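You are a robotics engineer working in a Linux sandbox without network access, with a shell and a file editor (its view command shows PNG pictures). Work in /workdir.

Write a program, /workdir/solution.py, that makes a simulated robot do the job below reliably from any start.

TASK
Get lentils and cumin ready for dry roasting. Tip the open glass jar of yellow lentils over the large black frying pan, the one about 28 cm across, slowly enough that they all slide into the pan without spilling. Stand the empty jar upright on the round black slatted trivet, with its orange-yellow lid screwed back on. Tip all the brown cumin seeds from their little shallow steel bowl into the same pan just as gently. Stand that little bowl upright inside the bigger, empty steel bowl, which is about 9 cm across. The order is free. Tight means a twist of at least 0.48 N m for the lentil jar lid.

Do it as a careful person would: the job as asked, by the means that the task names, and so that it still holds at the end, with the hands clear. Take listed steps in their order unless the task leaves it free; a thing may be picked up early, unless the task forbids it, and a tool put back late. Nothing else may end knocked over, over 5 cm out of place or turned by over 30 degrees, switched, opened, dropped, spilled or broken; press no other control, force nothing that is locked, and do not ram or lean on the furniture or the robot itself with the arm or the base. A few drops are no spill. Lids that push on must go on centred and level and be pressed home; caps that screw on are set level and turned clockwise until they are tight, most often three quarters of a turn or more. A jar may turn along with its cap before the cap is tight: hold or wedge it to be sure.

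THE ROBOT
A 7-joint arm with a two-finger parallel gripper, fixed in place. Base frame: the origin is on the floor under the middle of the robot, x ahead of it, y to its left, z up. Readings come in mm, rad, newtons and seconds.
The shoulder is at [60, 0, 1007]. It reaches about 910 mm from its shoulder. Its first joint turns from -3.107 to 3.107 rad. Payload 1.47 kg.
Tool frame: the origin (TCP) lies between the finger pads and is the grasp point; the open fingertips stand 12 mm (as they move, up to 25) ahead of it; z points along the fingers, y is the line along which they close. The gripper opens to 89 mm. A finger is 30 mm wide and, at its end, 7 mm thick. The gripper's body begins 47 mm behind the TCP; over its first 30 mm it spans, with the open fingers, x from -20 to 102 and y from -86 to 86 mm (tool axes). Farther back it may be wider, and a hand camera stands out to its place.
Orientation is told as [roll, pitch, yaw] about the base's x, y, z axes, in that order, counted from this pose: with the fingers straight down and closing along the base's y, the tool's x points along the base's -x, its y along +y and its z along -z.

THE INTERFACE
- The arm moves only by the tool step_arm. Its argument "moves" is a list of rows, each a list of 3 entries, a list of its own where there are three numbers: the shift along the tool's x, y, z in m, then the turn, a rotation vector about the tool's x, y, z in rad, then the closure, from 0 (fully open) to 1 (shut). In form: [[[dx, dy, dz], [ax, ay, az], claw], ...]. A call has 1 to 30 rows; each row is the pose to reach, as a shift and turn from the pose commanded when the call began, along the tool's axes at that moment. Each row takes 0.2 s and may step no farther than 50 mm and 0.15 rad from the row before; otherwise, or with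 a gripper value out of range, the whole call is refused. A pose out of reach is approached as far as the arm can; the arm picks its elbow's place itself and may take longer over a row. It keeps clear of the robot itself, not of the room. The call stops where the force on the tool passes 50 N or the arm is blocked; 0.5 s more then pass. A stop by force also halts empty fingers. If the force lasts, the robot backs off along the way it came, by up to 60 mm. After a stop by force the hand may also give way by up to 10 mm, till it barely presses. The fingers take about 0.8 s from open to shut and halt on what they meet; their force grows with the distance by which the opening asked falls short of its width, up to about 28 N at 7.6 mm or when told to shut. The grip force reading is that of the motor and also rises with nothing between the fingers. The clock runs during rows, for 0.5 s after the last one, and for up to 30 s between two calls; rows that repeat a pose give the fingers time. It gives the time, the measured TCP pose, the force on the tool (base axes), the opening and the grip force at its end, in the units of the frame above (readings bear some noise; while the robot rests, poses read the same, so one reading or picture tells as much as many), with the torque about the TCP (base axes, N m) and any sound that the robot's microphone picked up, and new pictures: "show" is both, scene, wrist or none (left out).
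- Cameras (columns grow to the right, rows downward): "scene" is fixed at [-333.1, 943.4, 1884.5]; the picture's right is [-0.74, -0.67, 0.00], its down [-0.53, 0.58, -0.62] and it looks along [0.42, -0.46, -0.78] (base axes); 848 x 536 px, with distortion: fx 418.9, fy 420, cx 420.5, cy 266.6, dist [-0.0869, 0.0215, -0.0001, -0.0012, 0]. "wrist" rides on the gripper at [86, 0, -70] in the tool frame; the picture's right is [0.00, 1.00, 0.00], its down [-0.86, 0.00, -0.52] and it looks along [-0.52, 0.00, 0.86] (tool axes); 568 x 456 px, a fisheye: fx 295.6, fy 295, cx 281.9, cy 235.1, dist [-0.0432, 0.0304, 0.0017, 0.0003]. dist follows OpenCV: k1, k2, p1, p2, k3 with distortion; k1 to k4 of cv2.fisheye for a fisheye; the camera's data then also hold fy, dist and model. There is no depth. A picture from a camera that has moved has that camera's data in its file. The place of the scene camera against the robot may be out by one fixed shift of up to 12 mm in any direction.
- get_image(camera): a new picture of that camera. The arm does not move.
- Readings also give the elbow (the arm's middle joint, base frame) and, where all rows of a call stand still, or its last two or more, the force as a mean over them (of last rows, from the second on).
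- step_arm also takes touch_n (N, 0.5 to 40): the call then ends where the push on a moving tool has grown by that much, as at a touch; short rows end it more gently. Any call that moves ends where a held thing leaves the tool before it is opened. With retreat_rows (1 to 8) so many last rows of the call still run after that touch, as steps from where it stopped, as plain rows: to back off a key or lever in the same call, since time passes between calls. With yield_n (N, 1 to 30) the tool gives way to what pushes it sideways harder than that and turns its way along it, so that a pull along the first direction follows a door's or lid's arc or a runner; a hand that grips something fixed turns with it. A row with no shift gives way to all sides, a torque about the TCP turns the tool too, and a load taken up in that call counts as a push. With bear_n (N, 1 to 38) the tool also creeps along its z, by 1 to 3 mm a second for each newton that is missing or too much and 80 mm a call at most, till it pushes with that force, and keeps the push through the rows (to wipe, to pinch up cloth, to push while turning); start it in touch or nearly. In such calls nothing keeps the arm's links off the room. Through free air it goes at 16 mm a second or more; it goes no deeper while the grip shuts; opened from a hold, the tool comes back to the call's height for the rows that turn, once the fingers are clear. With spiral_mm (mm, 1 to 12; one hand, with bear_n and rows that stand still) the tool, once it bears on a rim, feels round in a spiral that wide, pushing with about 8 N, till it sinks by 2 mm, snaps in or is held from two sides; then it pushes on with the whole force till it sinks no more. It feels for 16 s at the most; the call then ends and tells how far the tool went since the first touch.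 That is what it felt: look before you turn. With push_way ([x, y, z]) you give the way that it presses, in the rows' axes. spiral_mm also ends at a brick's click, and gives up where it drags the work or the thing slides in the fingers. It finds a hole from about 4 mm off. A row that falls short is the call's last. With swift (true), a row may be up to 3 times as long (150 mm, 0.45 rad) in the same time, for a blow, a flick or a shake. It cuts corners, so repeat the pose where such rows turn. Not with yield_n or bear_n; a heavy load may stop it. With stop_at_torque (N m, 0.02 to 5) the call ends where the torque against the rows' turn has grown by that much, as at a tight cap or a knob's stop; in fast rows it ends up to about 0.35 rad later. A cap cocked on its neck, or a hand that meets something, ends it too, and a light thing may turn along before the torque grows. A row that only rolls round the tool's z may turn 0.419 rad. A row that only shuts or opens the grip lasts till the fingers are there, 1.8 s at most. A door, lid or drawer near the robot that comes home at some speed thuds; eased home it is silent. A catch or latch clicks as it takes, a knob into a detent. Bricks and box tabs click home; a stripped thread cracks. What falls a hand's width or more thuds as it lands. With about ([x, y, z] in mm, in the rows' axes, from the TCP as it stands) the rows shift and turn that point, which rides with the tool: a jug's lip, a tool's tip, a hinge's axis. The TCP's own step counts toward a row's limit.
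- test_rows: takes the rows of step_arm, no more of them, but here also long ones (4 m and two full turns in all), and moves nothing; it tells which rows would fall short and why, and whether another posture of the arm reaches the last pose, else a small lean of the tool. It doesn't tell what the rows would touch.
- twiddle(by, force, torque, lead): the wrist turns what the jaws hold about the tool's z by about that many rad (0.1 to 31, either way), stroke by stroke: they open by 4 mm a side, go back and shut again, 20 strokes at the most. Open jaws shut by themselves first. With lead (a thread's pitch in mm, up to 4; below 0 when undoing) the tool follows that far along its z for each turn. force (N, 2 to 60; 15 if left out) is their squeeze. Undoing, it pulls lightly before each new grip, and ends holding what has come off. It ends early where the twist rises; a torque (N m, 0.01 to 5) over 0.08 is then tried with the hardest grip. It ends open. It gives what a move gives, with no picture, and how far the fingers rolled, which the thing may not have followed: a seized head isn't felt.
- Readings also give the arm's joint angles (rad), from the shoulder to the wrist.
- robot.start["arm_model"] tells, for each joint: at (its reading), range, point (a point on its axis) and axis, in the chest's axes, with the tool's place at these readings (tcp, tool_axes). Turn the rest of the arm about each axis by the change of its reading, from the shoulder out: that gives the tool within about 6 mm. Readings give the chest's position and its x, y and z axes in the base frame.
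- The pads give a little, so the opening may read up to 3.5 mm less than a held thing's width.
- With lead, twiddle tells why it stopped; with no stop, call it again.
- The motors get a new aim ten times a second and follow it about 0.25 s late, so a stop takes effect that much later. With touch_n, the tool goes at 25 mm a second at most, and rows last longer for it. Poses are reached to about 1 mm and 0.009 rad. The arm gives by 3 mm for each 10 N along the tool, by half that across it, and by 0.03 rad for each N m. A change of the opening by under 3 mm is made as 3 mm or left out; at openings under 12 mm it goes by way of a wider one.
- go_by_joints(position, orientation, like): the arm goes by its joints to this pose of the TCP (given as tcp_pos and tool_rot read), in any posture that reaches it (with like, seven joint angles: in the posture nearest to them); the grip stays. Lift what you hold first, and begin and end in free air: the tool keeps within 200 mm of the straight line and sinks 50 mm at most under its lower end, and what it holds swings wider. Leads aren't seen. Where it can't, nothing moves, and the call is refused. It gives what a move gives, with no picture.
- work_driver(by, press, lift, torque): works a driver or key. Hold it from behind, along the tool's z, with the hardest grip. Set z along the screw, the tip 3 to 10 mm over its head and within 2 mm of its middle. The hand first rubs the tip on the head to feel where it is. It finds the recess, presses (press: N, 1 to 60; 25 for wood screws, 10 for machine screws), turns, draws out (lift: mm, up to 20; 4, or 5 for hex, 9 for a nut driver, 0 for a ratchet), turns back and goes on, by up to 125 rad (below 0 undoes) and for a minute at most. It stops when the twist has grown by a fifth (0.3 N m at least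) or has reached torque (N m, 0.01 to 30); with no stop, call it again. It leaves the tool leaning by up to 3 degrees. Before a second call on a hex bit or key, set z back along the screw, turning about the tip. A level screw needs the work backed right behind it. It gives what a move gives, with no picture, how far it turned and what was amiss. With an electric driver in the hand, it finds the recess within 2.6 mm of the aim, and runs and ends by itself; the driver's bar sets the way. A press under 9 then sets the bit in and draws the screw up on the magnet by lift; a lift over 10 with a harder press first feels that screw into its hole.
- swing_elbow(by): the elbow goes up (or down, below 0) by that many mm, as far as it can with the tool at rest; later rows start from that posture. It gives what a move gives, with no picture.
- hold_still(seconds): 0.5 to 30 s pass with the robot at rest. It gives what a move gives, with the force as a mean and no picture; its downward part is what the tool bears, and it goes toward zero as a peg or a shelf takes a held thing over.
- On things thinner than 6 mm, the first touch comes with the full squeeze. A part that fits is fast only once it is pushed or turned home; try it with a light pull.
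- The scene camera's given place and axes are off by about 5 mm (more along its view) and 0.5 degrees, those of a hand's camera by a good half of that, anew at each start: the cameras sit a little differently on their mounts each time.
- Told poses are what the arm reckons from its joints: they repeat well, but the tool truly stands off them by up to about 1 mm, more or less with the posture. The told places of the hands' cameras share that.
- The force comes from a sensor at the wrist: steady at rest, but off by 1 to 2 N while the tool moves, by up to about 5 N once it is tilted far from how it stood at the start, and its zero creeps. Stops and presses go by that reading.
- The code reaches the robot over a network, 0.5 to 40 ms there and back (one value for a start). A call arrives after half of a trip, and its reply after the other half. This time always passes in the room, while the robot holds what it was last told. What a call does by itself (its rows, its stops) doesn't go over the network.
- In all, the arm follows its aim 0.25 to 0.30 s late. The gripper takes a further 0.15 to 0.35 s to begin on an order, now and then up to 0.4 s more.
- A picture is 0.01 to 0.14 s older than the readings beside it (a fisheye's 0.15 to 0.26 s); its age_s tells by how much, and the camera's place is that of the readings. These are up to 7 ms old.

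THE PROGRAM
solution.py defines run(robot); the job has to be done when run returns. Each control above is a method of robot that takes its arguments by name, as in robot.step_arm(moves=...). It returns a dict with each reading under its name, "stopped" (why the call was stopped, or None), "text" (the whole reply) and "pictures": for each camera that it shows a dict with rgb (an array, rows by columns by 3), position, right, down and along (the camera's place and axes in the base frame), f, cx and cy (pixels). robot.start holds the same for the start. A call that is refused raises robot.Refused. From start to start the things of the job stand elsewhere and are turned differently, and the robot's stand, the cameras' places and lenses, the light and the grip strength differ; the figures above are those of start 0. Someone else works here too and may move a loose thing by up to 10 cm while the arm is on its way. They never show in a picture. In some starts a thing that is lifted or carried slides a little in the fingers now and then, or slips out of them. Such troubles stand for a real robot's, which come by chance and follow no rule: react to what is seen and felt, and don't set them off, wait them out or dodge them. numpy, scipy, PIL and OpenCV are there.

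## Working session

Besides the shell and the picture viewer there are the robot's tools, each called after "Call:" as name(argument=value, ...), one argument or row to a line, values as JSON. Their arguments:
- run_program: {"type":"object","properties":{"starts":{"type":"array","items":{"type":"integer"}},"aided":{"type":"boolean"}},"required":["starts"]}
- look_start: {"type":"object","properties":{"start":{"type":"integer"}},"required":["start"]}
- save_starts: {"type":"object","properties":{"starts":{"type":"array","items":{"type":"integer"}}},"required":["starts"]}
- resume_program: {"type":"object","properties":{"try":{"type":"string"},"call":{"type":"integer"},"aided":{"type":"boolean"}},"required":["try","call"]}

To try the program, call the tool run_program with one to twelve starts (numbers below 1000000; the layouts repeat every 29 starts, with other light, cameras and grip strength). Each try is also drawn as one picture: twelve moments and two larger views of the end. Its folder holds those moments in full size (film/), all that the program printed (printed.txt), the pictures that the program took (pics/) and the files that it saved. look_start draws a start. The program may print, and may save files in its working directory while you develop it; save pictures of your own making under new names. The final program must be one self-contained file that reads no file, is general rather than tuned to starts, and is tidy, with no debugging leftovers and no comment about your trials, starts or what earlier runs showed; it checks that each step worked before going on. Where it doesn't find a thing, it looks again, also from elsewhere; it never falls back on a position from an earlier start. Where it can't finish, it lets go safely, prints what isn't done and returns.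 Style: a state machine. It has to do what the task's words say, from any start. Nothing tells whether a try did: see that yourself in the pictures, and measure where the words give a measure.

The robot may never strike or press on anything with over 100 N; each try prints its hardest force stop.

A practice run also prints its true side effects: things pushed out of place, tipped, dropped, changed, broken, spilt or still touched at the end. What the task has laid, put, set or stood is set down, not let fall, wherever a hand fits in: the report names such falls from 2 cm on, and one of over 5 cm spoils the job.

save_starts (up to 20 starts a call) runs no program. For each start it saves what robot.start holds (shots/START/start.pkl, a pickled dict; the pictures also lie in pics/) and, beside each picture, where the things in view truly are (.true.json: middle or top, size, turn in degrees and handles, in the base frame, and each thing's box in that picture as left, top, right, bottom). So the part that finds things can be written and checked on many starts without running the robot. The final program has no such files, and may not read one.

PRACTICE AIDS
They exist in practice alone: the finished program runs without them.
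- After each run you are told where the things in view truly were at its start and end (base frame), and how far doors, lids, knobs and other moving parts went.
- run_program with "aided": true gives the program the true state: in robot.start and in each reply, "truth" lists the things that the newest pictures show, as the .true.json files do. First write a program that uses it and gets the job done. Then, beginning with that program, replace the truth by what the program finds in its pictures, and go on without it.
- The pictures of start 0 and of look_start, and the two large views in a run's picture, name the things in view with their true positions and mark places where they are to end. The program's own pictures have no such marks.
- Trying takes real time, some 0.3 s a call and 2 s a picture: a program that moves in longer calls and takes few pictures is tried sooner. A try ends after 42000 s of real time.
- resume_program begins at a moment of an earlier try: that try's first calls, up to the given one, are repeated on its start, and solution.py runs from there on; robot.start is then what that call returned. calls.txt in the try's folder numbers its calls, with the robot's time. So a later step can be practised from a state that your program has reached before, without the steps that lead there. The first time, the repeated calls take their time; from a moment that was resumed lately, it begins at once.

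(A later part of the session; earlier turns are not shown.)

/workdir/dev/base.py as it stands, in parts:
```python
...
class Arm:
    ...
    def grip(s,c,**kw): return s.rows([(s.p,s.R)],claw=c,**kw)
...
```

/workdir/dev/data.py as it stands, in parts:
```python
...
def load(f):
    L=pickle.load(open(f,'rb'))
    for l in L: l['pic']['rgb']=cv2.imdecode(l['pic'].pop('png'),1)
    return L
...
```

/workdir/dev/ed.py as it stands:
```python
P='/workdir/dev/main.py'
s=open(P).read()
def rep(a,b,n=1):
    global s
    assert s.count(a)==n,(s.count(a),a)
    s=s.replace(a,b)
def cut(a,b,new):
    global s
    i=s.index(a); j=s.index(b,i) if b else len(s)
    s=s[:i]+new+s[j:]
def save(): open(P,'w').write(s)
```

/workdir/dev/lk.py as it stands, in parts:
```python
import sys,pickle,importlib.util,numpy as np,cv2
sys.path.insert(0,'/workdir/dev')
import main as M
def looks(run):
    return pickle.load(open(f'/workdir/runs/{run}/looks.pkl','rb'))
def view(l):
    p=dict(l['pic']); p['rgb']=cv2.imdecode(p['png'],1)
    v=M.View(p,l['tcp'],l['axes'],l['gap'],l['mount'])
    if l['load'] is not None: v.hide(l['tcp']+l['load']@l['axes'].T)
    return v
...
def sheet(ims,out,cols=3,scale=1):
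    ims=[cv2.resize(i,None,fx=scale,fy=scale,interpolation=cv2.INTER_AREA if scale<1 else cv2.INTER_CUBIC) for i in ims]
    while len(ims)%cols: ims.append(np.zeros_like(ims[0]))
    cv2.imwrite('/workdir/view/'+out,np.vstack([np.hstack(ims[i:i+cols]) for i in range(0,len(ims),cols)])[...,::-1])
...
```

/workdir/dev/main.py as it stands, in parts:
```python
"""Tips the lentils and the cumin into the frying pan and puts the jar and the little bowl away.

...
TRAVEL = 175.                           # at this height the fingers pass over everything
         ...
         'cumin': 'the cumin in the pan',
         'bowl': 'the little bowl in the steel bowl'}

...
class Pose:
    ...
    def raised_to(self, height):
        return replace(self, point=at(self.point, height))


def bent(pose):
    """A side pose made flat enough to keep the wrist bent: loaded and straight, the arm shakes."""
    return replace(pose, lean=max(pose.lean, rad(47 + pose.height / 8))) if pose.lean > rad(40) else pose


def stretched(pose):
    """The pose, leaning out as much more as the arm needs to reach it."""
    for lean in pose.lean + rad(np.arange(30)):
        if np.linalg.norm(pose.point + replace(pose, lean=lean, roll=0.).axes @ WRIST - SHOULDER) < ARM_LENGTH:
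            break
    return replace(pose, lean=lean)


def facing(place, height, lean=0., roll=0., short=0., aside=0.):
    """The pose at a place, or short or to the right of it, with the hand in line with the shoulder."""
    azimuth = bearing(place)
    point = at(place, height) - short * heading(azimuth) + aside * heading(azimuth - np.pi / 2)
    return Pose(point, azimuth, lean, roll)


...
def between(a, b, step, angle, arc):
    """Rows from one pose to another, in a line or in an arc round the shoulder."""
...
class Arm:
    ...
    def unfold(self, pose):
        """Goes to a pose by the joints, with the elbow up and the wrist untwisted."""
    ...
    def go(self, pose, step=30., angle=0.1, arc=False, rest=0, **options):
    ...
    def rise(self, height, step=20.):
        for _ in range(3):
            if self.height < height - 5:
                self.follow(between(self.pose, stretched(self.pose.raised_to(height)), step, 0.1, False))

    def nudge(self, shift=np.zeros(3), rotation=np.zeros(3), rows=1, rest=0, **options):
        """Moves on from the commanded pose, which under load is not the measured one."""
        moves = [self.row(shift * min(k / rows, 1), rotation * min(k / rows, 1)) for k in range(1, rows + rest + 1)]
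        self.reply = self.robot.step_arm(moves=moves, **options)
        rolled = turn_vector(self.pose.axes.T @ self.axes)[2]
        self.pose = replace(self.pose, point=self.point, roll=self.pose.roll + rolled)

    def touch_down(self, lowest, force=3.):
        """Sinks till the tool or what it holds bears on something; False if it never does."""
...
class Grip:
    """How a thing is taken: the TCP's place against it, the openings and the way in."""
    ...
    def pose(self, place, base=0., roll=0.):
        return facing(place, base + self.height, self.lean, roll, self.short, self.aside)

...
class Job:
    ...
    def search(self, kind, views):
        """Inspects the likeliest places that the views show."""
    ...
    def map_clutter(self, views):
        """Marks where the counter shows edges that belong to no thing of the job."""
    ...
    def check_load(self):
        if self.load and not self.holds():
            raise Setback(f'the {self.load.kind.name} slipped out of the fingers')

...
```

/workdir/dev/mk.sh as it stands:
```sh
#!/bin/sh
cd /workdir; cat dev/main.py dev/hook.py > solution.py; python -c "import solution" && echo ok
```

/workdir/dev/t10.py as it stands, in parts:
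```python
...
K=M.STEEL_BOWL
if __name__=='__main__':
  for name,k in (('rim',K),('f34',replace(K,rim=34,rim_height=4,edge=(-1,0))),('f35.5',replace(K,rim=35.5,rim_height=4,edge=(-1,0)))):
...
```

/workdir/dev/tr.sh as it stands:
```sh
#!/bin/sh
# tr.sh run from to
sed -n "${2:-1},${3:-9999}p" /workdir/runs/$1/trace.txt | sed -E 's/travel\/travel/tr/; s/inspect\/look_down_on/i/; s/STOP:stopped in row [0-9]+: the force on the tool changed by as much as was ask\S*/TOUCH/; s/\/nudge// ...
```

```bash
cd /workdir; g() { sed -E 's/STOP:stopped in row/S/; s/; the commanded[^|]*//; s/ T\S+//; s/F\[[^]]*\]//'; }; W=290 sh dev/tr.sh 055_start59 51 82 | g | grep -E "^(50|51|56|60|62|68|70|71|72|77|79|80) " | cut -c1-190; echo; W=330 sh dev/tr.sh 055_start84 213 226 | sed -E 's/ q\[[^]]*\]//; s/STOP:stopped in row/S/; s/; the commanded[^|]*//; s/empty_bowl\/empty\///' | cut -c1-170; echo; python - <<'EOF'
import glob,re
# large joint changes in unfold calls
import numpy as np
out=[]
for f in sorted(glob.glob('/workdir/runs/05[2-5]_*/trace.txt')):
    prev=None
    for l in open(f):
        m=re.search(r' q\[([^]]*)\]',l)
        if not m: continue
        q=np.array(eval(m.group(1)))
        if 'unfold' in l and prev is not None and 'survey' not in l and np.abs(q-prev)[2:].max()>2.0: out.append((f.split('/')[3],l.split()[0],prev.tolist(),q.tolist()))
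        prev=q
print(len(out)); [print(*o) for o in out[:14]]
EOF
```

```text
50 88s empty_jar/empty/take/travel/rise [445.5,-118.3,1140.0]  g88.8 q[0.0,-0.5,-0.2,2.1,-0.2,1.2,0.1]   | 
51 91s empty_jar/empty/take/travel/unfold [471.4,-126.9,1139.8]  g88.8 q[-0.4,-0.7,-0.1,2.8,-0.6,-0.2,0.5]   | 
56 98s empty_jar/empty/take/go [497.4,-135.4,991.0]  g88.8 q[-0.9,-0.1,0.6,2.9,-0.0,-1.0,0.1]   | 
60 111s empty_jar/empty/pour/carry/go [532.5,318.0,1057.7]  g75.6 q[-0.4,0.0,1.0,2.5,-0.1,-0.7,0.1]   | jar [535,320,1043] y-127 t1
62 118s empty_jar/empty/pour/go [477.1,427.0,1080.8]  g75.6 q[-0.3,-0.0,1.0,2.4,-0.4,-0.4,-0.7]   | jar [487,423,1071] y-105 t51
68 143s empty_jar/empty/pour/go [533.4,490.9,1080.2]  g75.6 q[-0.0,0.4,1.0,2.1,0.5,-0.5,-0.7]   | jar [535,493,1065] y-114 t0
70 151s empty_jar/empty/stand_at/carry/go [575.4,-1.7,1056.2]  g75.6 q[-1.9,0.4,2.1,2.7,0.5,-0.7,-0.6]   | jar [578,-2,1042] y-163 t1
71 155s empty_jar/empty/stand_at/carry/go [497.8,-134.2,1056.1]  g75.6 q[-2.3,0.6,2.3,2.8,0.7,-0.8,-0.8]   | jar [500,-135,1041] y180 t0
72 156s empty_jar/empty/stand_at/lower/go [496.5,-133.8,1010.9]  g75.6 q[-2.3,0.4,2.1,2.9,0.3,-0.9,-0.5]   | jar [499,-135,996] y180 t0
77 166s empty_jar/empty/stand_at/let_go/go [471.1,-125.5,1075.5]  g88.8 q[-2.5,0.7,2.6,2.9,0.9,-0.7,-0.9]   | 
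79 168s empty_jar/find/i/travel/rise [471.3,-125.0,1140.2]  g88.8 q[-2.4,0.8,2.7,2.6,1.4,-0.8,-1.4]   | 
80 174s empty_jar/find/i/travel/unfold [446.0,-118.3,1140.3]  g88.8 q[-0.3,-0.5,-0.0,2.1,-0.0,1.2,0.0]   | jar [670,-205,953] y28 t90

212 396s take/go [306.9,492.4,946.3] F[0.2,-2.0,-0.2] T0.15 g73.9   | 
213 398s take/set_gap [306.9,492.4,946.2] F[0.1,-2.0,-0.1] T0.14 g60.9   | 
214 399s take [306.9,492.4,946.2] F[0.1,-2.0,-0.1] T0.15 g60.9   | 
215 402s pour/carry/lift_to/go [306.4,492.2,1010.8] F[0.3,-1.9,-0.7] T0.17 g60.9   | cumin [311,502,992] y53 t7
216 407s pour/carry/go [10.9,639.3,1011.1] F[-0.3,-2.3,-0.2] T-0.03 g60.0   | cumin [10,649,980] y83 t2
217 410s pour/go [10.4,637.9,1080.8] F[-0.1,-2.6,-0.6] T-0.08 g60.0   | cumin [17,654,1052] y94 t22
218 look pour/look 
219 412s pour/go [4.3,702.1,1064.0] F[0.3,-3.0,-1.2] T0.04 g60.0   | cumin [10,724,1040] y94 t31
220 416s pour/go [4.0,703.1,1055.7] F[-0.2,-2.7,-1.3] T-0.04 g60.0   | cumin [20,727,1040] y114 t58
221 423s pour/go [3.9,702.8,1054.8] F[-0.2,-2.6,-1.4] T-0.05 g60.0   | cumin [23,730,1056] y129 t96
222 429s pour/go [5.0,702.2,1055.1] F[-0.6,-2.9,-1.1] T-0.09 g60.0   | cumin [16,730,1070] y127 t129
223 431s pour/go [5.1,702.9,1055.1] F[-0.2,-2.7,-1.1] T-0.06 g49.6 S 7: the held thing left the tool| cumin [75,707,961] y-104 t111
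224 432s recover/touch_down [5.1,702.8,1055.3] F[-0.1,-2.7,-0.9] T-0.04 g0.0   | cumin [55,710,933] y-124 t175
225 435s recover/touch_down [12.1,705.6,1033.0] F[0.2,-2.6,-1.1] T0.01 g0.0 S 13: the arm was blocked (forearm on something outside); ['the forearm leant on something,up 

4
052_start206 61 [-1.4, 0.6, 2.8, 2.6, 1.2, -0.6, -1.2] [0.9, -0.4, -0.0, 2.1, 0.0, 1.1, 0.0]
055_start59 80 [-2.4, 0.8, 2.7, 2.6, 1.4, -0.8, -1.4] [-0.3, -0.5, -0.0, 2.1, -0.0, 1.2, 0.0]
055_start80 61 [-1.8, 0.7, 2.9, 2.7, 1.3, -0.6, -1.3] [0.5, -0.5, 0.0, 2.1, 0.0, 1.2, 0.0]
055_start84 233 [1.9, 0.4, -0.4, 1.9, -0.2, -0.6, -2.3] [1.1, -0.2, -0.0, 1.9, -0.0, 1.1, 0.0]
```

```bash
cd /workdir; cat > dev/slides.py <<'EOF'
import glob,re,sys,numpy as np
n=0; slipstarts=set(); allst=set()
for f in sorted(sum([glob.glob(f'/workdir/runs/{p}_*/trace.txt') for p in sys.argv[1:]],[])):
    run=f.split('/')[3]; allst.add(run); held=None; t0=0
    for l in open(f):
        m=re.match(r'(\d+) (\d+)s (\S+) \[([^]]*)\].* g([\d.]+) ',l)
        if not m: continue
        k,t,tag,p,g=int(m[1]),int(m[2]),m[3],np.array(eval(m[4])),float(m[5])
        T={a:(np.array(eval(b)),int(c)) for a,b,c in re.findall(r'(jar|lid|cumin) (\[[^]]*\]) y-?\d+ t(\d+)',l)}
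        if tag.endswith('take/nudge'):
            held='lid' if tag.startswith('cap_jar/take') else 'cumin' if 'bowl' in tag else 'jar'; ref=None; t0=t; g0=g; n+=1; continue
        if 'let_go' in tag or 'recover' in tag or 'screw' in tag: held=None
        if not held: continue
        if 'left the tool' in l or g<g0-4:
            print(run,k,tag[-32:],held,'OUT after %ds'%(t-t0)); held=None; slipstarts.add(run); continue
        if held in T and 'lower' not in tag:
            d=np.linalg.norm(T[held][0]-p)
            if ref is not None and abs(d-ref)>3.5: print(run,k,tag[-32:],held,'slid %.0f after %ds, gap %.1f->%.1f tilt %d'%(d-ref,t-t0,g0,g,T[held][1])); slipstarts.add(run); ref=d
            if ref is None:
                ref=d
                exp={'lid':13,'jar':36 if 'shift' in tag or 'stand_jar' in tag else 15.5,'cumin':42 if 'nest' in tag else 16 if 'shift' in tag else 22}[held]
                if abs(d-exp)>4: print(run,k,tag[-32:],held,'slid %.0f at lift, gap %.1f->%.1f tilt %d'%(d-exp,g0,g,T[held][1])); slipstarts.add(run)
print(n,'lifts',len(allst),'runs',len(slipstarts),'with slips')
EOF
python dev/slides.py 042 043 044 045 046 047 052 053 055 | sed 's/_start/ /'
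```

```text
042 16 195 nest_bowl/lift_to/go cumin slid -17 at lift, gap 40.0->40.0 tilt 1
042 17 197 nest_bowl/lift_to/go cumin slid -19 at lift, gap 40.0->40.0 tilt 1
042 19 221 nd_jar/stand_on/carry/lift_to/go jar OUT after 1s
042 19 297 nest_bowl/lift_to/go cumin slid -18 at lift, gap 40.0->40.0 tilt 1
042 20 131 nd_jar/stand_on/carry/lift_to/go jar OUT after 2s
042 20 192 bowl/empty/pour/carry/lift_to/go cumin slid 5 at lift, gap 61.6->61.2 tilt 5
042 20 226 nest_bowl/lift_to/go cumin slid 12 at lift, gap 40.7->40.5 tilt 0
042 20 250 nest_bowl/lift_to/go cumin slid -19 at lift, gap 39.6->39.6 tilt 1
042 22 191 nest_bowl/lift_to/go cumin slid -18 at lift, gap 39.8->39.8 tilt 0
042 23 243 nest_bowl/lift_to/go cumin slid -19 at lift, gap 40.0->40.0 tilt 1
042 24 40 _jar/empty/pour/carry/lift_to/go jar OUT after 3s
042 24 151 stand_jar/stand_on/carry/go jar slid 4 after 7s, gap 77.5->77.2 tilt 0
042 24 209 nest_bowl/lift_to/go cumin slid -19 at lift, gap 40.3->40.3 tilt 2
042 26 51 mpty_jar/empty/stand_at/carry/go jar slid 7 after 47s, gap 76.4->74.8 tilt 3
042 26 213 nest_bowl/lift_to/go cumin slid -17 at lift, gap 40.0->40.0 tilt 1
042 27 193 nest_bowl/lift_to/go cumin slid -17 at lift, gap 40.5->40.0 tilt 0
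042 3 40 _jar/empty/pour/carry/lift_to/go jar OUT after 3s
042 3 219 nest_bowl/lift_to/go cumin slid -19 at lift, gap 40.3->40.3 tilt 0
052 112 47 empty_jar/empty/pour/go jar slid 6 after 15s, gap 77.6->77.2 tilt 51
052 112 189 stand_jar/stand_on/carry/go jar slid 4 after 5s, gap 76.0->75.1 tilt 1
052 115 69 mpty_jar/empty/stand_at/carry/go jar slid 4 after 49s, gap 77.1->74.9 tilt 4
052 115 156 stand_jar/stand_on/carry/go jar slid 4 after 7s, gap 75.6->75.2 tilt 1
052 202 38 mpty_jar/shift/stand_at/carry/go jar OUT after 5s
052 204 39 /shift/stand_at/carry/lift_to/go jar OUT after 1s
052 204 75 empty_jar/empty/pour/carry/go jar OUT after 4s
053 64 68 empty_jar/empty/pour/go jar slid -8 after 28s, gap 76.8->74.8 tilt 125
053 64 72 mpty_jar/empty/stand_at/carry/go jar slid 5 after 48s, gap 76.8->74.8 tilt 6
053 64 153 nd_jar/stand_on/carry/lift_to/go jar OUT after 2s
055 60 40 _jar/empty/pour/carry/lift_to/go jar OUT after 3s
055 77 58 empty_jar/empty/pour/carry/go jar slid 4 after 10s, gap 75.3->74.7 tilt 2
055 77 212 t_bowl/stand_on/carry/lift_to/go cumin OUT after 1s
055 84 40 _jar/empty/pour/carry/lift_to/go jar OUT after 2s
055 84 157 stand_jar/stand_on/carry/go jar OUT after 8s
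055 84 216 empty_bowl/empty/pour/carry/go cumin slid 11 after 8s, gap 60.9->60.0 tilt 2
055 84 223 empty_bowl/empty/pour/go cumin OUT after 32s
261 lifts 51 runs 18 with slips
```

```bash
cd /workdir; cat > /tmp/p.py <<'EOF'
import sys,glob,re,json; sys.path.insert(0,'dev')
from lk import *
import matplotlib; matplotlib.use('Agg'); import matplotlib.pyplot as plt
EOF
python /tmp/p.py 2>&1 | tail -1; cat > dev/routes.py <<'EOF'
# draws the carries of recorded runs on the clutter map
import sys,glob,re; sys.path.insert(0,'/workdir/dev')
from lk import *
KINDS={'frying pan':M.PAN,'trivet':M.TRIVET,'lid':M.LID,'jar':M.JAR,'little bowl':M.CUMIN,'steel bowl':M.STEEL_BOWL}
class R: start={}
def job_of(run):
    L=looks(run); S=[l for l in L if l['tag'].startswith('survey')]; first=L[len(S)]
    j=M.Job(R()); j.places={n:(KINDS[n],p) for n,p in first['places'].items()}
    j.map_clutter([view(l) for l in S if 'calibrate/look' not in l['tag']]); return j,L
def px(p): return (int((p[0]-60+700)/2.5),int((700-p[1])/2.5))
def canvas(j):
    im=cv2.cvtColor(cv2.resize((255-255*j.clutter.clip(0,1)).astype(np.uint8)[::-1],None,fx=2,fy=2),cv2.COLOR_GRAY2RGB)
    for k,p in j.places.values(): cv2.circle(im,px(p),int(k.radius/2.5),(0,150,0),1)
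    cv2.circle(im,px([60,0]),int(440/2.5),(200,200,255),1); return im
if __name__=='__main__':
  ims=[]
  for run in sys.argv[1:]:
    j,L=job_of(run); im=canvas(j); prev=None
    for l in open(f'/workdir/runs/{run}/trace.txt'):
        m=re.match(r'(\d+) (\d+)s (\S+) \[([^]]*)\]',l)
        if not m: continue
        p=np.array(eval(m[4]))
        if 'carry/go' in m[3]:
            P=M.between(M.facing(prev,0),M.facing(p,0),10,1,True)
            cv2.polylines(im,[np.array([px(prev)]+[px(q.point) for q in P])],False,(255,0,0) if 'jar' in m[3] else (0,0,255),1)
        prev=p
    cv2.putText(im,run,(240,400),0,0.5,(255,0,0),1); ims.append(im[0:470,230:])
  sheet(ims,'a.png',5,0.95)
EOF
python dev/routes.py 055_start59 055_start63 055_start75 055_start76 055_start77 055_start80 055_start81 055_start82 055_start85 055_start65
```

```text
ModuleNotFoundError: No module named 'matplotlib'
```

View /workdir/view/a.png

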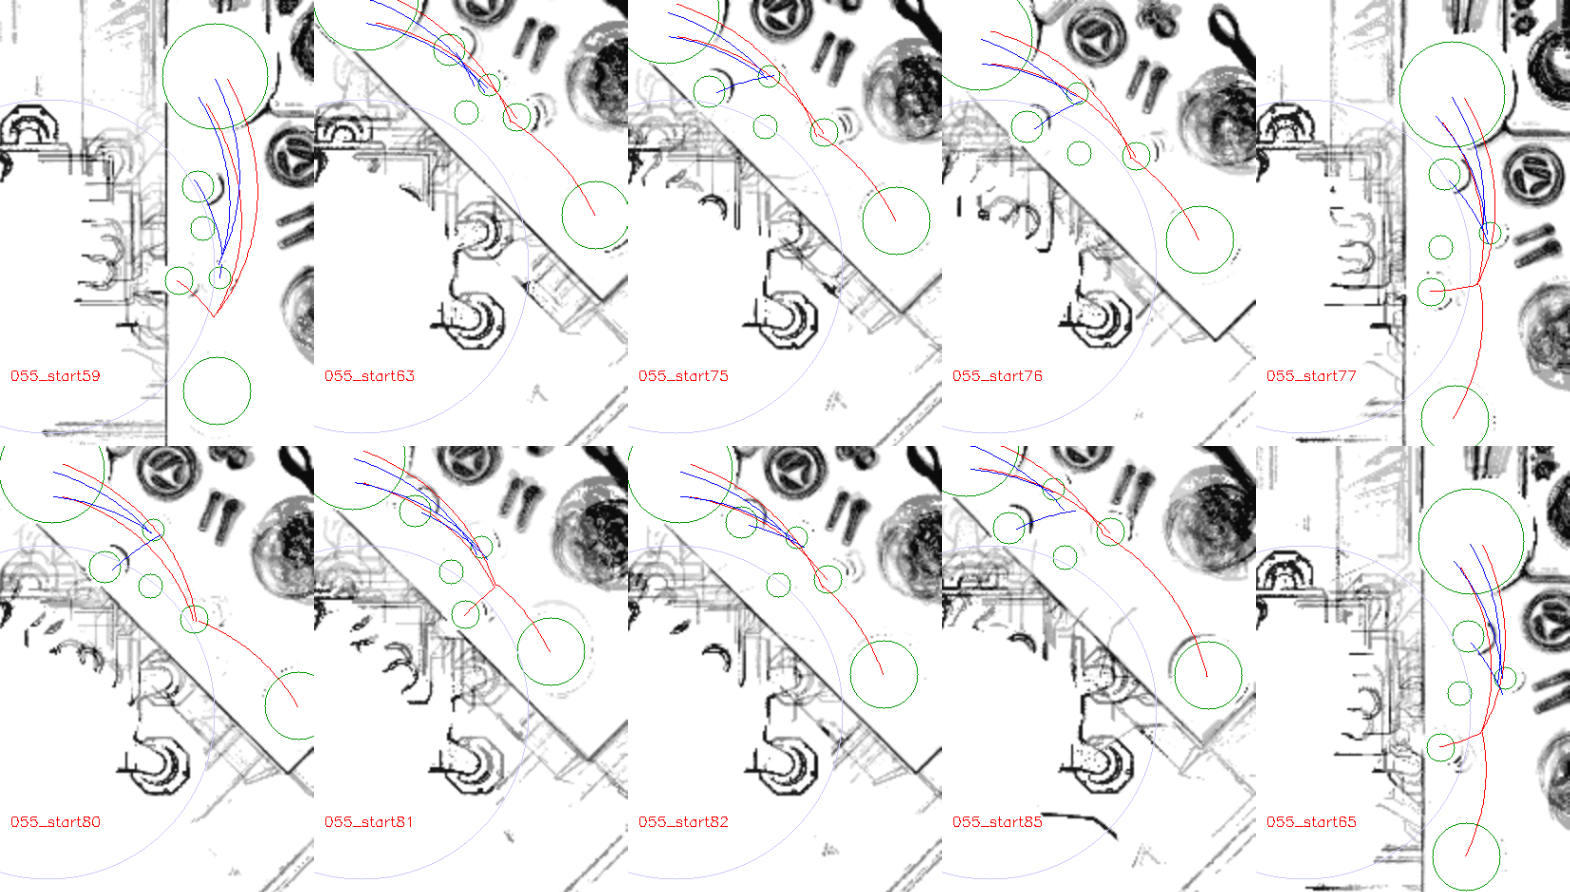

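```bash
cd /workdir; cat > /tmp/e.py <<'EOF'
import sys; sys.path.insert(0,'dev')
from ed import rep,cut,save
rep('''        arm.go(bent(pose.raised_to(height)), 20., arc=True, rest=2)
        self.check_load()
''','''        pose = bent(pose.raised_to(height))
        low = height < self.load.grip.height + 50       # a load that slipped would be dragged along
        for leg in between(arm.pose, pose, 50., 1., True) if low else [pose]:
            arm.go(leg, 20., arc=True, rest=2)
            self.check_load()
''')
rep('BOWL_SIDE = Grip(31,','BOWL_SIDE = Grip(28,')
rep('''            except Setback:
                if arm.gap > 0.75 * self.load.grip.width[0]:
                    arm.touch_down(self.load.grip.height - 8)
''','''            except Setback:
                arm.nudge(rest=5)
                if arm.gap > 0.75 * self.load.grip.width[0]:    # it still hangs in the fingers
                    arm.touch_down(self.load.grip.height - 8)
''')
rep('''            arm.rise(TRAVEL + 50)
            arm.unfold(pose.raised_to(max(pose.height, TRAVEL + 50)))
''','''            height = TRAVEL + (160 if arm.twisted else 50)      # room for the hand to swing
            arm.rise(height)
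            arm.unfold(stretched(pose.raised_to(max(pose.height, height))))
''')
save()
EOF
python /tmp/e.py; sh dev/mk.sh; W=200 sh dev/tr.sh 052_start202 38 46 | sed -E 's/ q\[[^]]*\]//'; grep -c "unfold" runs/055_start80/trace.txt; grep -B1 "unfold" runs/055_start8[02]/trace.txt | grep -o " q\[[^]]*\]" | tr -d '\n' | cut -c1-900
```

```text
ok
37 71s empty_jar/shift/stand_at/carry/lift_to/go [317.7,228.7,1026.9] F[0.0,-0.1,-3.9] T0.01 g77.6   | jar [319,231,991] y-43 t0
38 75s empty_jar/shift/stand_at/carry/go [399.1,307.9,1029.7] F[1.3,-0.1,2.5] T0.02 g72.8   | jar [394,304,977] y-41 t0
39 75s empty_jar/shift/stand_at/lower/go [398.9,308.0,1029.8] F[2.6,-1.6,6.9] T0.02 g72.8   | 
40 76s empty_jar/shift/stand_at/lower/touch_down [398.9,308.0,1029.8] F[2.7,-1.6,7.0] T0.03 g72.8   | 
41 78s empty_jar/shift/stand_at/lower/touch_down [398.8,307.8,1031.2] F[2.2,0.6,2.8] T0.02 g71.5 TOUCH  | 
42 79s empty_jar/shift/stand_at/lower/touch_down [398.0,308.1,1031.6] F[3.0,-0.4,4.8] T0.05 g71.5   | 
43 81s empty_jar/shift/stand_at/let_go/set_gap [398.3,308.2,1032.1] F[0.5,0.1,0.6] T0.01 g88.3   | jar [394,305,976] y-39 t0
44 83s empty_jar/shift/stand_at/let_go/go [389.6,301.0,1104.1] F[0.1,0.0,0.1] T0.0 g88.3   | 
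45 84s empty_jar/shift/stand_at/let_go/set_gap [389.8,301.0,1104.1] F[0.0,-0.2,0.1] T0.01 g88.3   | 
5
 q[0.8, -0.1, 0.1, 1.3, 0.0, 1.9, -0.0] q[1.1, -0.6, -0.4, 2.1, -0.3, 1.2, 0.2] q[0.4, -0.7, -0.1, 2.8, -0.7, -0.3, 0.6] q[-1.8, 0.7, 2.9, 2.7, 1.3, -0.6, -1.3] q[0.5, -0.5, 0.0, 2.1, 0.0, 1.2, 0.0] q[1.2, -0.2, -0.1, 1.9, -0.0, 1.1, 0.0] q[1.1, -0.3, -0.0, 2.3, -0.0, 0.2, 0.0] q[1.2, -0.3, -0.1, 2.3, -0.1, 0.2, 0.1] q[1.0, -0.2, 0.0, 1.9, 0.0, 1.1, -0.0] q[1.5, -0.1, 0.1, 1.3, 0.0, 1.9, -0.0] q[1.4, -0.3, -0.6, 1.9, -0.2, 1.1, 0.2] q[0.5, -0.4, 0.1, 2.7, -0.3, -0.4, 0.3] q[0.2, -0.5, 0.2, 2.6, -0.9, -0.4, 0.9] q[0.7, -0.3, 0.0, 2.0, 0.0, 1.1, -0.0] q[0.8, -0.2, 0.1, 1.9, 0.0, 1.1, -0.0] q[0.9, -0.3, 0.0, 2.3, 0.0, 0.2, -0.0] q[1.2, -0.3, -0.2, 2.3, -0.2, 0.2, 0.2] q[0.9, -0.2, 0.0, 1.9, 0.0, 1.1, -0.0]
```

```bash
cd /workdir && wc -l dev/main.py solution.py && cat dev/mk.sh && sed -n 1,420p dev/main.py
```

```text
 1059 dev/main.py
 1097 solution.py
 2156 total
#!/bin/sh
cd /workdir; cat dev/main.py dev/hook.py > solution.py; python -c "import solution" && echo ok
"""Tips the lentils and the cumin into the frying pan and puts the jar and the little bowl away.

Lengths are in mm and angles in rad. A "height" is counted from the counter top.
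Every thing of the job is round, so the wrist camera finds it as a level circle of known size.
"""
from contextlib import suppress
from dataclasses import dataclass, replace

import cv2
import numpy as np
from scipy import ndimage
from scipy.optimize import least_squares, minimize
from scipy.spatial.transform import Rotation
from scipy.special import expit

rad = np.radians
UP = np.array([0., 0., 1.])
TOOL_ZERO = np.diag([-1., 1., -1.])     # the tool's axes at roll = pitch = yaw = 0
SHOULDER = np.array([60., 0., 1007.])
CAMERA = np.array([86., 0., -70.])      # in the tool's axes
WRIST = np.array([-76., 0., -247.])     # likewise, for a tool that is not rolled
ARM_LENGTH = 635.                       # from shoulder to wrist, with the elbow still bent
OPEN = 89.
COUNTER = 915.
TRAVEL = 175.                           # at this height the fingers pass over everything
SIDE_REACH = 440.                       # nearer than this the arm cannot fold for a side grip
TIGHT = 0.48                            # N m
TWIST = 0.62                            # N m, the most that the lid is given
PRESS = 46.5                            # N, just under the arm's force stop
MAX_TRIES = 8
GOALS = {'lentils': 'the lentils in the pan',
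         'lid': 'the lid screwed tight on the jar',
         'jar': 'the jar on the trivet',
         'cumin': 'the cumin in the pan',
         'bowl': 'the little bowl in the steel bowl'}


class Setback(Exception):
    """A step did not work out; its state is begun afresh."""


# ---------------------------------------------------------------- geometry

def turn(vector):
    return Rotation.from_rotvec(vector).as_matrix()


def turn_vector(matrix):
    return Rotation.from_matrix(matrix).as_rotvec()


def heading(azimuth):
    return np.array([np.cos(azimuth), np.sin(azimuth), 0.])


def bearing(point):
    return np.arctan2(point[1] - SHOULDER[1], point[0] - SHOULDER[0])


def apart(a, b):
    return np.linalg.norm(np.asarray(a)[..., :2] - np.asarray(b)[..., :2], axis=-1)


def reach(point):
    return apart(point, SHOULDER)


def at(place, height):
    return np.array([place[0], place[1], COUNTER + height])


def polar(azimuth, distance, height=0.):
    return at(SHOULDER, height) + distance * heading(azimuth)


SPOKES = np.array([heading(a) for a in np.linspace(0, 2 * np.pi, 96, endpoint=False)])


def rings(place, height, radii):
    """Points on level circles, as [radius, spoke, xyz]; the height may differ by spoke."""
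    return at(place, 0) + np.reshape(height, (-1, 1)) * UP + np.reshape(radii, (-1, 1, 1)) * SPOKES


@dataclass(frozen=True)
class Pose:
    """A tool pose. With no lean the fingers point down; they lean out towards the azimuth."""
    point: np.ndarray
    azimuth: float
    lean: float = 0.
    roll: float = 0.

    @property
    def axes(self):
        return (turn([0, 0, self.azimuth]) @ turn([0, -self.lean, 0])
                @ np.diag([1., -1., -1.]) @ turn([0, 0, self.roll]))

    @property
    def height(self):
        return self.point[2] - COUNTER

    def shifted(self, by):
        return replace(self, point=self.point + by)

    def raised_to(self, height):
        return replace(self, point=at(self.point, height))


def bent(pose):
    """A side pose made flat enough to keep the wrist bent: loaded and straight, the arm shakes."""
    return replace(pose, lean=max(pose.lean, rad(47 + pose.height / 8))) if pose.lean > rad(40) else pose


def stretched(pose):
    """The pose, leaning out as much more as the arm needs to reach it."""
    for lean in pose.lean + rad(np.arange(30)):
        if np.linalg.norm(pose.point + replace(pose, lean=lean, roll=0.).axes @ WRIST - SHOULDER) < ARM_LENGTH:
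            break
    return replace(pose, lean=lean)


def facing(place, height, lean=0., roll=0., short=0., aside=0.):
    """The pose at a place, or short or to the right of it, with the hand in line with the shoulder."""
    azimuth = bearing(place)
    point = at(place, height) - short * heading(azimuth) + aside * heading(azimuth - np.pi / 2)
    return Pose(point, azimuth, lean, roll)


def camera_over(place, height, lean=rad(20), short=0.):
    pose = facing(place, height, lean, short=short)
    return pose.shifted(-pose.axes @ CAMERA)


def between(a, b, step, angle, arc):
    """Rows from one pose to another, in a line or in an arc round the shoulder."""
    swing = abs(b.azimuth - a.azimuth) + abs(b.lean - a.lean) + abs(b.roll - a.roll)
    length = np.linalg.norm(b.point - a.point) * (1.3 if arc else 1)
    poses = []
    for t in np.linspace(0, 1, int(np.ceil(max(length / step, swing / angle, 1))) + 1)[1:]:
        def mix(of):
            return of(a) + t * (of(b) - of(a))
        point = mix(lambda p: p.point)
        if arc:
            point = polar(mix(lambda p: bearing(p.point)), mix(lambda p: reach(p.point)), point[2] - COUNTER)
        poses.append(Pose(point, mix(lambda p: p.azimuth), mix(lambda p: p.lean), mix(lambda p: p.roll)))
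    return poses


def fingertip(gap):
    """How far the fingertips stand ahead of the TCP."""
    return 25 - 13 * (gap / OPEN) ** 3


def hand_outline(gap):
    """Points on the outside of fingers, gripper and wrist, in the tool's axes."""
    half = gap / 2
    slices = np.array([(fingertip(gap), -15, 15, half + 7), (-25, -15, 15, half + 28),
                       (-47, -20, 20, half + 42), (-77, -20, 102, half + 42),
                       (-90, -38, 102, 50), (-170, -45, 45, 50)])
    points = [(x, y * width, z)
              for a, b in zip(slices, slices[1:]) for z, low, high, width in np.linspace(a, b, 5)
              for x in (low, high) for y in np.linspace(-1, 1, 9)]
    return np.array(points + [(-120, y, z) for y in (-45, 0, 45) for z in (-200, -245, -290)])


# ---------------------------------------------------------------- the things

ANY = (-9, 9)
WARM_INSIDE, DARK_INSIDE, BRIGHT_INSIDE = (0, -1), (1, 0), (-1, 0)


@dataclass(frozen=True)
class Band:
    """A ring of a thing, with its range of log brightness and log warmth against its surround."""
    height: float
    radii: tuple
    bright: tuple = ANY
    warm: tuple = ANY


@dataclass(frozen=True)
class Kind:
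    """The size of a thing, and how it looks in one of its conditions."""
    name: str
    radius: float
    height: float
    rim: float                  # radius of the circle that is looked for
    rim_height: float
    edge: tuple                 # how brightness and warmth change outward across that circle
    bands: tuple
    alone: bool = True          # it has bare counter round it
    base: float = 0.            # height of what it stands on
    steel: bool = False         # the circle is its shiny floor, which has to go with a lip above it


NEUTRAL = (-0.25, 0.2)
PAN = Kind('frying pan', 140, 50, 138.5, 50, DARK_INSIDE,
           (Band(50, (115, 132), (-9, -0.15), NEUTRAL),), alone=False)
TRIVET = Kind('trivet', 90, 18, 89.3, 18, DARK_INSIDE, (Band(18, (60, 87), (-9, -0.15), NEUTRAL),))
LID = Kind('lid', 34.5, 15, 34, 15, WARM_INSIDE, (Band(15, (5, 31), (-0.6, 9), (0.3, 9)),))
JAR = Kind('jar', 39, 123, 34.5, 106, WARM_INSIDE, (Band(106, (32, 33.5), warm=(0.12, 9)),))
CAPPED_JAR = Kind('jar', 39, 127, 34, 127, WARM_INSIDE, (Band(127, (5, 31), warm=(0.3, 9)),), alone=False)
CUMIN = Kind('little bowl', 31, 22, 29.5, 22, (1, -0.5), (Band(15, (3, 22), (-9, -0.4), (0.2, 0.7)),))
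LITTLE_BOWL = Kind('little bowl', 31, 22, 24.5, 3, BRIGHT_INSIDE,
                   (Band(4, (26, 29), (-9, -0.3), NEUTRAL), Band(4, (3, 20), (-0.35, 9), NEUTRAL)), steel=True)
STEEL_BOWL = Kind('steel bowl', 44, 40, 36, 4, BRIGHT_INSIDE,
                  (Band(4, (37, 40), (-9, -0.2)), Band(4, (3, 30), (-0.45, 9), NEUTRAL)), steel=True)
JAR_ON_TRIVET = replace(CAPPED_JAR, base=TRIVET.height)
NESTED_BOWL = replace(LITTLE_BOWL, alone=False, base=4, bands=(Band(22, (32, 36), bright=(-9, -0.38)),))


def within_reach(kind, place):
    return 250 < reach(place) < 720 + kind.radius and rad(-60) < bearing(place) < rad(106)


def outline(kind, place, margin=2.):
    levels = ((0, kind.radius), (0.8 * kind.height, kind.radius), (kind.height, kind.rim))
    return np.vstack([rings(place, kind.base + height, radius + margin)[0] for height, radius in levels])


# ---------------------------------------------------------------- seeing

class View:
    """A wrist picture as log brightness, log warmth (red over blue) and marks of edges."""

    def __init__(self, picture, tcp, tool, gap, mount):
        self.picture = picture
        self.origin = picture['position'] + tool @ mount
        self.axes = np.column_stack([picture['right'], picture['down'], picture['along']])
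        log = np.log(cv2.GaussianBlur(picture['rgb'].astype(np.float32), (0, 0), 0.9) + 12)
        colour = np.dstack([log.mean(2), log[..., 0] - log[..., 2]])
        slope = np.sqrt(sum((g ** 2).sum(2) for g in self.slopes(colour)))
        self.layers = np.dstack([colour, slope > max(0.04, 3 * np.median(slope))])
        self.clear = np.zeros(slope.shape, np.uint8)
        cv2.circle(self.clear, (int(picture['cx']), int(picture['cy'])), int(picture['f']), 1, -1)
        self.clear[int(picture['cy'] + 0.58 * picture['f']):] = 0
        half, tip = gap / 2, fingertip(gap) + 2
        finger = ((half - 2, tip), (half + 9, tip), (half - 2, -30), (half + 20, -20))
        link = ((half, -18), (half + 36, -28), (half + 36, -50), (half / 2, -50))
        for side in (-1, 1):
            for part in (finger, link):
                self.hide(tcp + np.array([(x, side * y, z) for x in (-15, 17) for y, z in part]) @ tool.T)

    @staticmethod
    def slopes(image):
        return [cv2.Sobel(image, cv2.CV_32F, *way, scale=1 / 8) for way in ((1, 0), (0, 1))]

    def pixels(self, points):
        p = self.picture
        local = (points - self.origin) @ self.axes
        side = np.hypot(local[..., 0], local[..., 1]) + 1e-9
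        angle = np.arctan2(side, local[..., 2])
        scale = angle * np.polyval([*p['dist'][::-1], 1], np.minimum(angle, 1.3) ** 2) / side
        return (local[..., :2] * scale[..., None] * [p['f'], p['fy']] + [p['cx'], p['cy']]).astype(np.float32)

    def hide(self, points):
        cv2.fillConvexPoly(self.clear, cv2.convexHull(self.pixels(points).astype(np.int32)), 0)

    def sample(self, points):
        """The layers at a 2-D array of points, and which of the points are in view."""
        pixels = self.pixels(points)
        return (cv2.remap(self.layers, pixels, None, cv2.INTER_LINEAR, borderMode=cv2.BORDER_REPLICATE),
                cv2.remap(self.clear, pixels, None, cv2.INTER_NEAREST) > 0)

    def pixel_size(self, place, height):
        return np.linalg.norm(at(place, height) - self.origin) / self.picture['f']

    def near_side(self, kind, place):
        """The spokes on which the camera sees the thing's outer wall."""
        return SPOKES @ (self.origin - at(place, 0)) > kind.radius

    def edge_share(self, grid, radius, least_seen):
        """For each point of a level grid: the share of the circle round it that shows as an edge."""
        plan, seen = self.sample(grid)
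        gx, gy = self.slopes(plan[..., :2])
        weight = seen / ((gx ** 2 + gy ** 2).sum(2) + 0.02 ** 2)
        cells = radius / apart(grid[0, 0], grid[0, 1])
        v, u = np.mgrid[-int(cells) - 4:int(cells) + 5, -int(cells) - 4:int(cells) + 5]
        ring = np.exp(-0.5 * (np.hypot(u, v) - cells) ** 2)
        ring, twice = ring / ring.sum(), 2 * np.arctan2(v, u)

        def gather(image, kernel):
            return cv2.filter2D(image.astype(np.float32), -1, kernel, borderType=cv2.BORDER_CONSTANT)
        share = (gather((gx ** 2 - gy ** 2).sum(2) * weight, ring * np.cos(twice))
                 + gather(2 * (gx * gy).sum(2) * weight, ring * np.sin(twice)))
        return share.clip(0) / np.maximum(gather(seen, ring), least_seen)

    def circles(self, kind, place, within):
        """Centres of circles like the kind's, each with its share of edge."""
        height, least_seen = kind.base + kind.rim_height, 0.7 if kind.alone else 0.35
        step = max(self.pixel_size(place, height), kind.rim / 40)
        ticks = np.arange(-within - kind.radius, within + kind.radius, step)
        grid = at(place, height) + np.dstack([*np.meshgrid(ticks, ticks), np.zeros((len(ticks),) * 2)])
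        share = self.edge_share(grid, kind.rim, least_seen)
        if kind.steel:
            lip = self.edge_share(grid + (kind.height - kind.rim_height) * UP, kind.radius - 1, least_seen)
            share = np.sqrt(share * lip)
        peaks = (share == ndimage.maximum_filter(share, 7)) & (share > 0.25) & (apart(grid, place) < within)
        return [(share[peaks][k], grid[peaks][k][:2]) for k in np.argsort(-share[peaks])[:12]]

    def surround(self, kind, place):
        height = kind.base + np.where(self.near_side(kind, place), 0, kind.height)
        values, seen = self.sample(rings(place, height, kind.radius + np.arange(8, 26, 2)))
        return values[seen]

    def likeness(self, kind, place):
        """From 0 to 1: how well the colours at a place suit the kind."""
        around = self.surround(kind, place)
        if len(around) < 100:
            return 0.
        score = np.clip(2 - 4 * around[:, 2].mean(), 0.2, 1) if kind.alone else 1.
        for band in kind.bands:
            values, seen = self.sample(rings(place, kind.base + band.height, np.linspace(*band.radii, 6)))
            if not seen.any():
                return 0.
            contrast = np.median(values[seen], 0) - np.median(around, 0)
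            for value, (low, high) in zip(contrast, (band.bright, band.warm)):
                score *= np.clip(1 + min(value - low, high - value) / 0.1, 0.3, 1)
        return score

    def fit(self, kind, place):
        """Centre and radius of the rim, from its edge along the spokes."""
        height, radius = kind.base + kind.rim_height, kind.rim
        for width in np.array([4., 3., 2.]) * max(1, self.pixel_size(place, height)):
            radii = radius + np.linspace(-width, width, 31)
            outer, seen = self.sample(rings(place, height, radii + 0.7))
            step = (outer - self.sample(rings(place, height, radii - 0.7))[0])[..., :2] @ kind.edge
            use = seen.all(0) & (step.max(0) > 0.02) & ~self.near_side(kind, place)
            if use.sum() < 20:
                break
            spokes, found = SPOKES[use, :2], radii[step.argmax(0)][use]
            *shift, radius = least_squares(
                lambda v: np.append(spokes @ v[:2] + v[2] - found, 2 * (v[2] - kind.rim)),
                [0, 0, radius], loss='soft_l1', f_scale=0.4).x
            place = place + shift
        return place, radius

    def sightings(self, kind, place, within):
        """(score, place) of all that might be the thing, best first."""
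        found = [(share * self.likeness(kind, centre), centre)
                 for share, centre in self.circles(kind, place, within)]
        return sorted(found, key=lambda sighting: -sighting[0])

    def locate(self, kind, place, within, sure=0.45, possible=lambda place: True):
        found = [centre for score, centre in self.sightings(kind, place, within) if score > sure and possible(centre)]
        return self.fit(kind, found[0])[0] if found else None

    def held_lid(self, tcp, tool):
        """From its outline: the lid's middle along the tool's x and z, and its tilt times its radius."""
        def misfit(guess, width):
            middle, axes = tcp + tool @ guess[:3], tool @ turn([0, guess[3] / LID.rim, 0])
            near = SPOKES @ axes.T @ (self.origin - middle) > LID.rim
            radii = LID.rim + width * np.linspace(-1, 1, 6)
            points = radii[:, None, None] * SPOKES + np.outer(near - 0.5, UP) * LID.height
            bright, warm, _ = np.moveaxis(self.sample(middle + points @ axes.T)[0], -1, 0)
            orange = warm if width > 2 else np.exp(bright) * np.sinh(warm / 2) / 15     # linear for the fine fit
            return -np.tanh((orange[:3] - orange[3:]).mean(0)).mean()

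        def refine(guess):
            for width in (8, 3, 1.2):
                options = dict(initial_simplex=guess + np.eye(5, 4) * width / 2, xatol=0.05)
                guess = minimize(misfit, guess, width, 'Nelder-Mead', options=options).x
            return guess

        fits = [refine(np.array([0, 0, LID_AHEAD + by, 0])) for by in (0, -10)]
        return min(fits, key=lambda fit: misfit(fit, 1.2))[[0, 2, 3]]

    def covered(self, kind, place, radius, warmth):
        """The area (mm2) of a vessel's floor that has the warm colour of food."""
        radii = np.arange(0.5, radius)
        values, seen = self.sample(rings(place, 5, radii))
        warm = seen & (values[..., 1] - np.median(self.surround(kind, place)[:, 1]) > warmth)
        return warm.mean(1) @ (2 * np.pi * radii)


# ---------------------------------------------------------------- moving

class Arm:
    def __init__(self, robot):
        self.robot, self.reply = robot, robot.start
        self.claw = 0.
        self.pose = None        # the pose last aimed at

    @property
    def point(self):
        return np.array(self.reply['tcp_pos'], float)

    @property
    def axes(self):
        return Rotation.from_euler('xyz', self.reply['tool_rot']).as_matrix() @ TOOL_ZERO

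    @property
    def height(self):
        return self.point[2] - COUNTER

    @property
    def gap(self):
        return self.reply['finger_gap']

    @property
    def twisted(self):
        """Whether the elbow has wandered to the side."""
        return abs(self.reply['joint angles'][2]) > 1.

    @property
    def force(self):
        return np.array(self.reply.get('mean force', self.reply['contact_force']))

    @property
    def torque(self):
        return np.array(self.reply['torque'])

    def row(self, shift, rotation):
        """A row of step_arm from a shift and a turn in the base's axes."""
        return [(self.axes.T @ shift / 1000).tolist(), (self.axes.T @ rotation).tolist(), self.claw]

    def unfold(self, pose):
        """Goes to a pose by the joints, with the elbow up and the wrist untwisted."""
        like = [pose.azimuth, 0, 0, 1.6 + 0.7 * pose.lean, 0, 1.5 - 1.7 * pose.lean, pose.roll]
        angles = Rotation.from_matrix(pose.axes @ TOOL_ZERO.T).as_euler('xyz')
        try:
```

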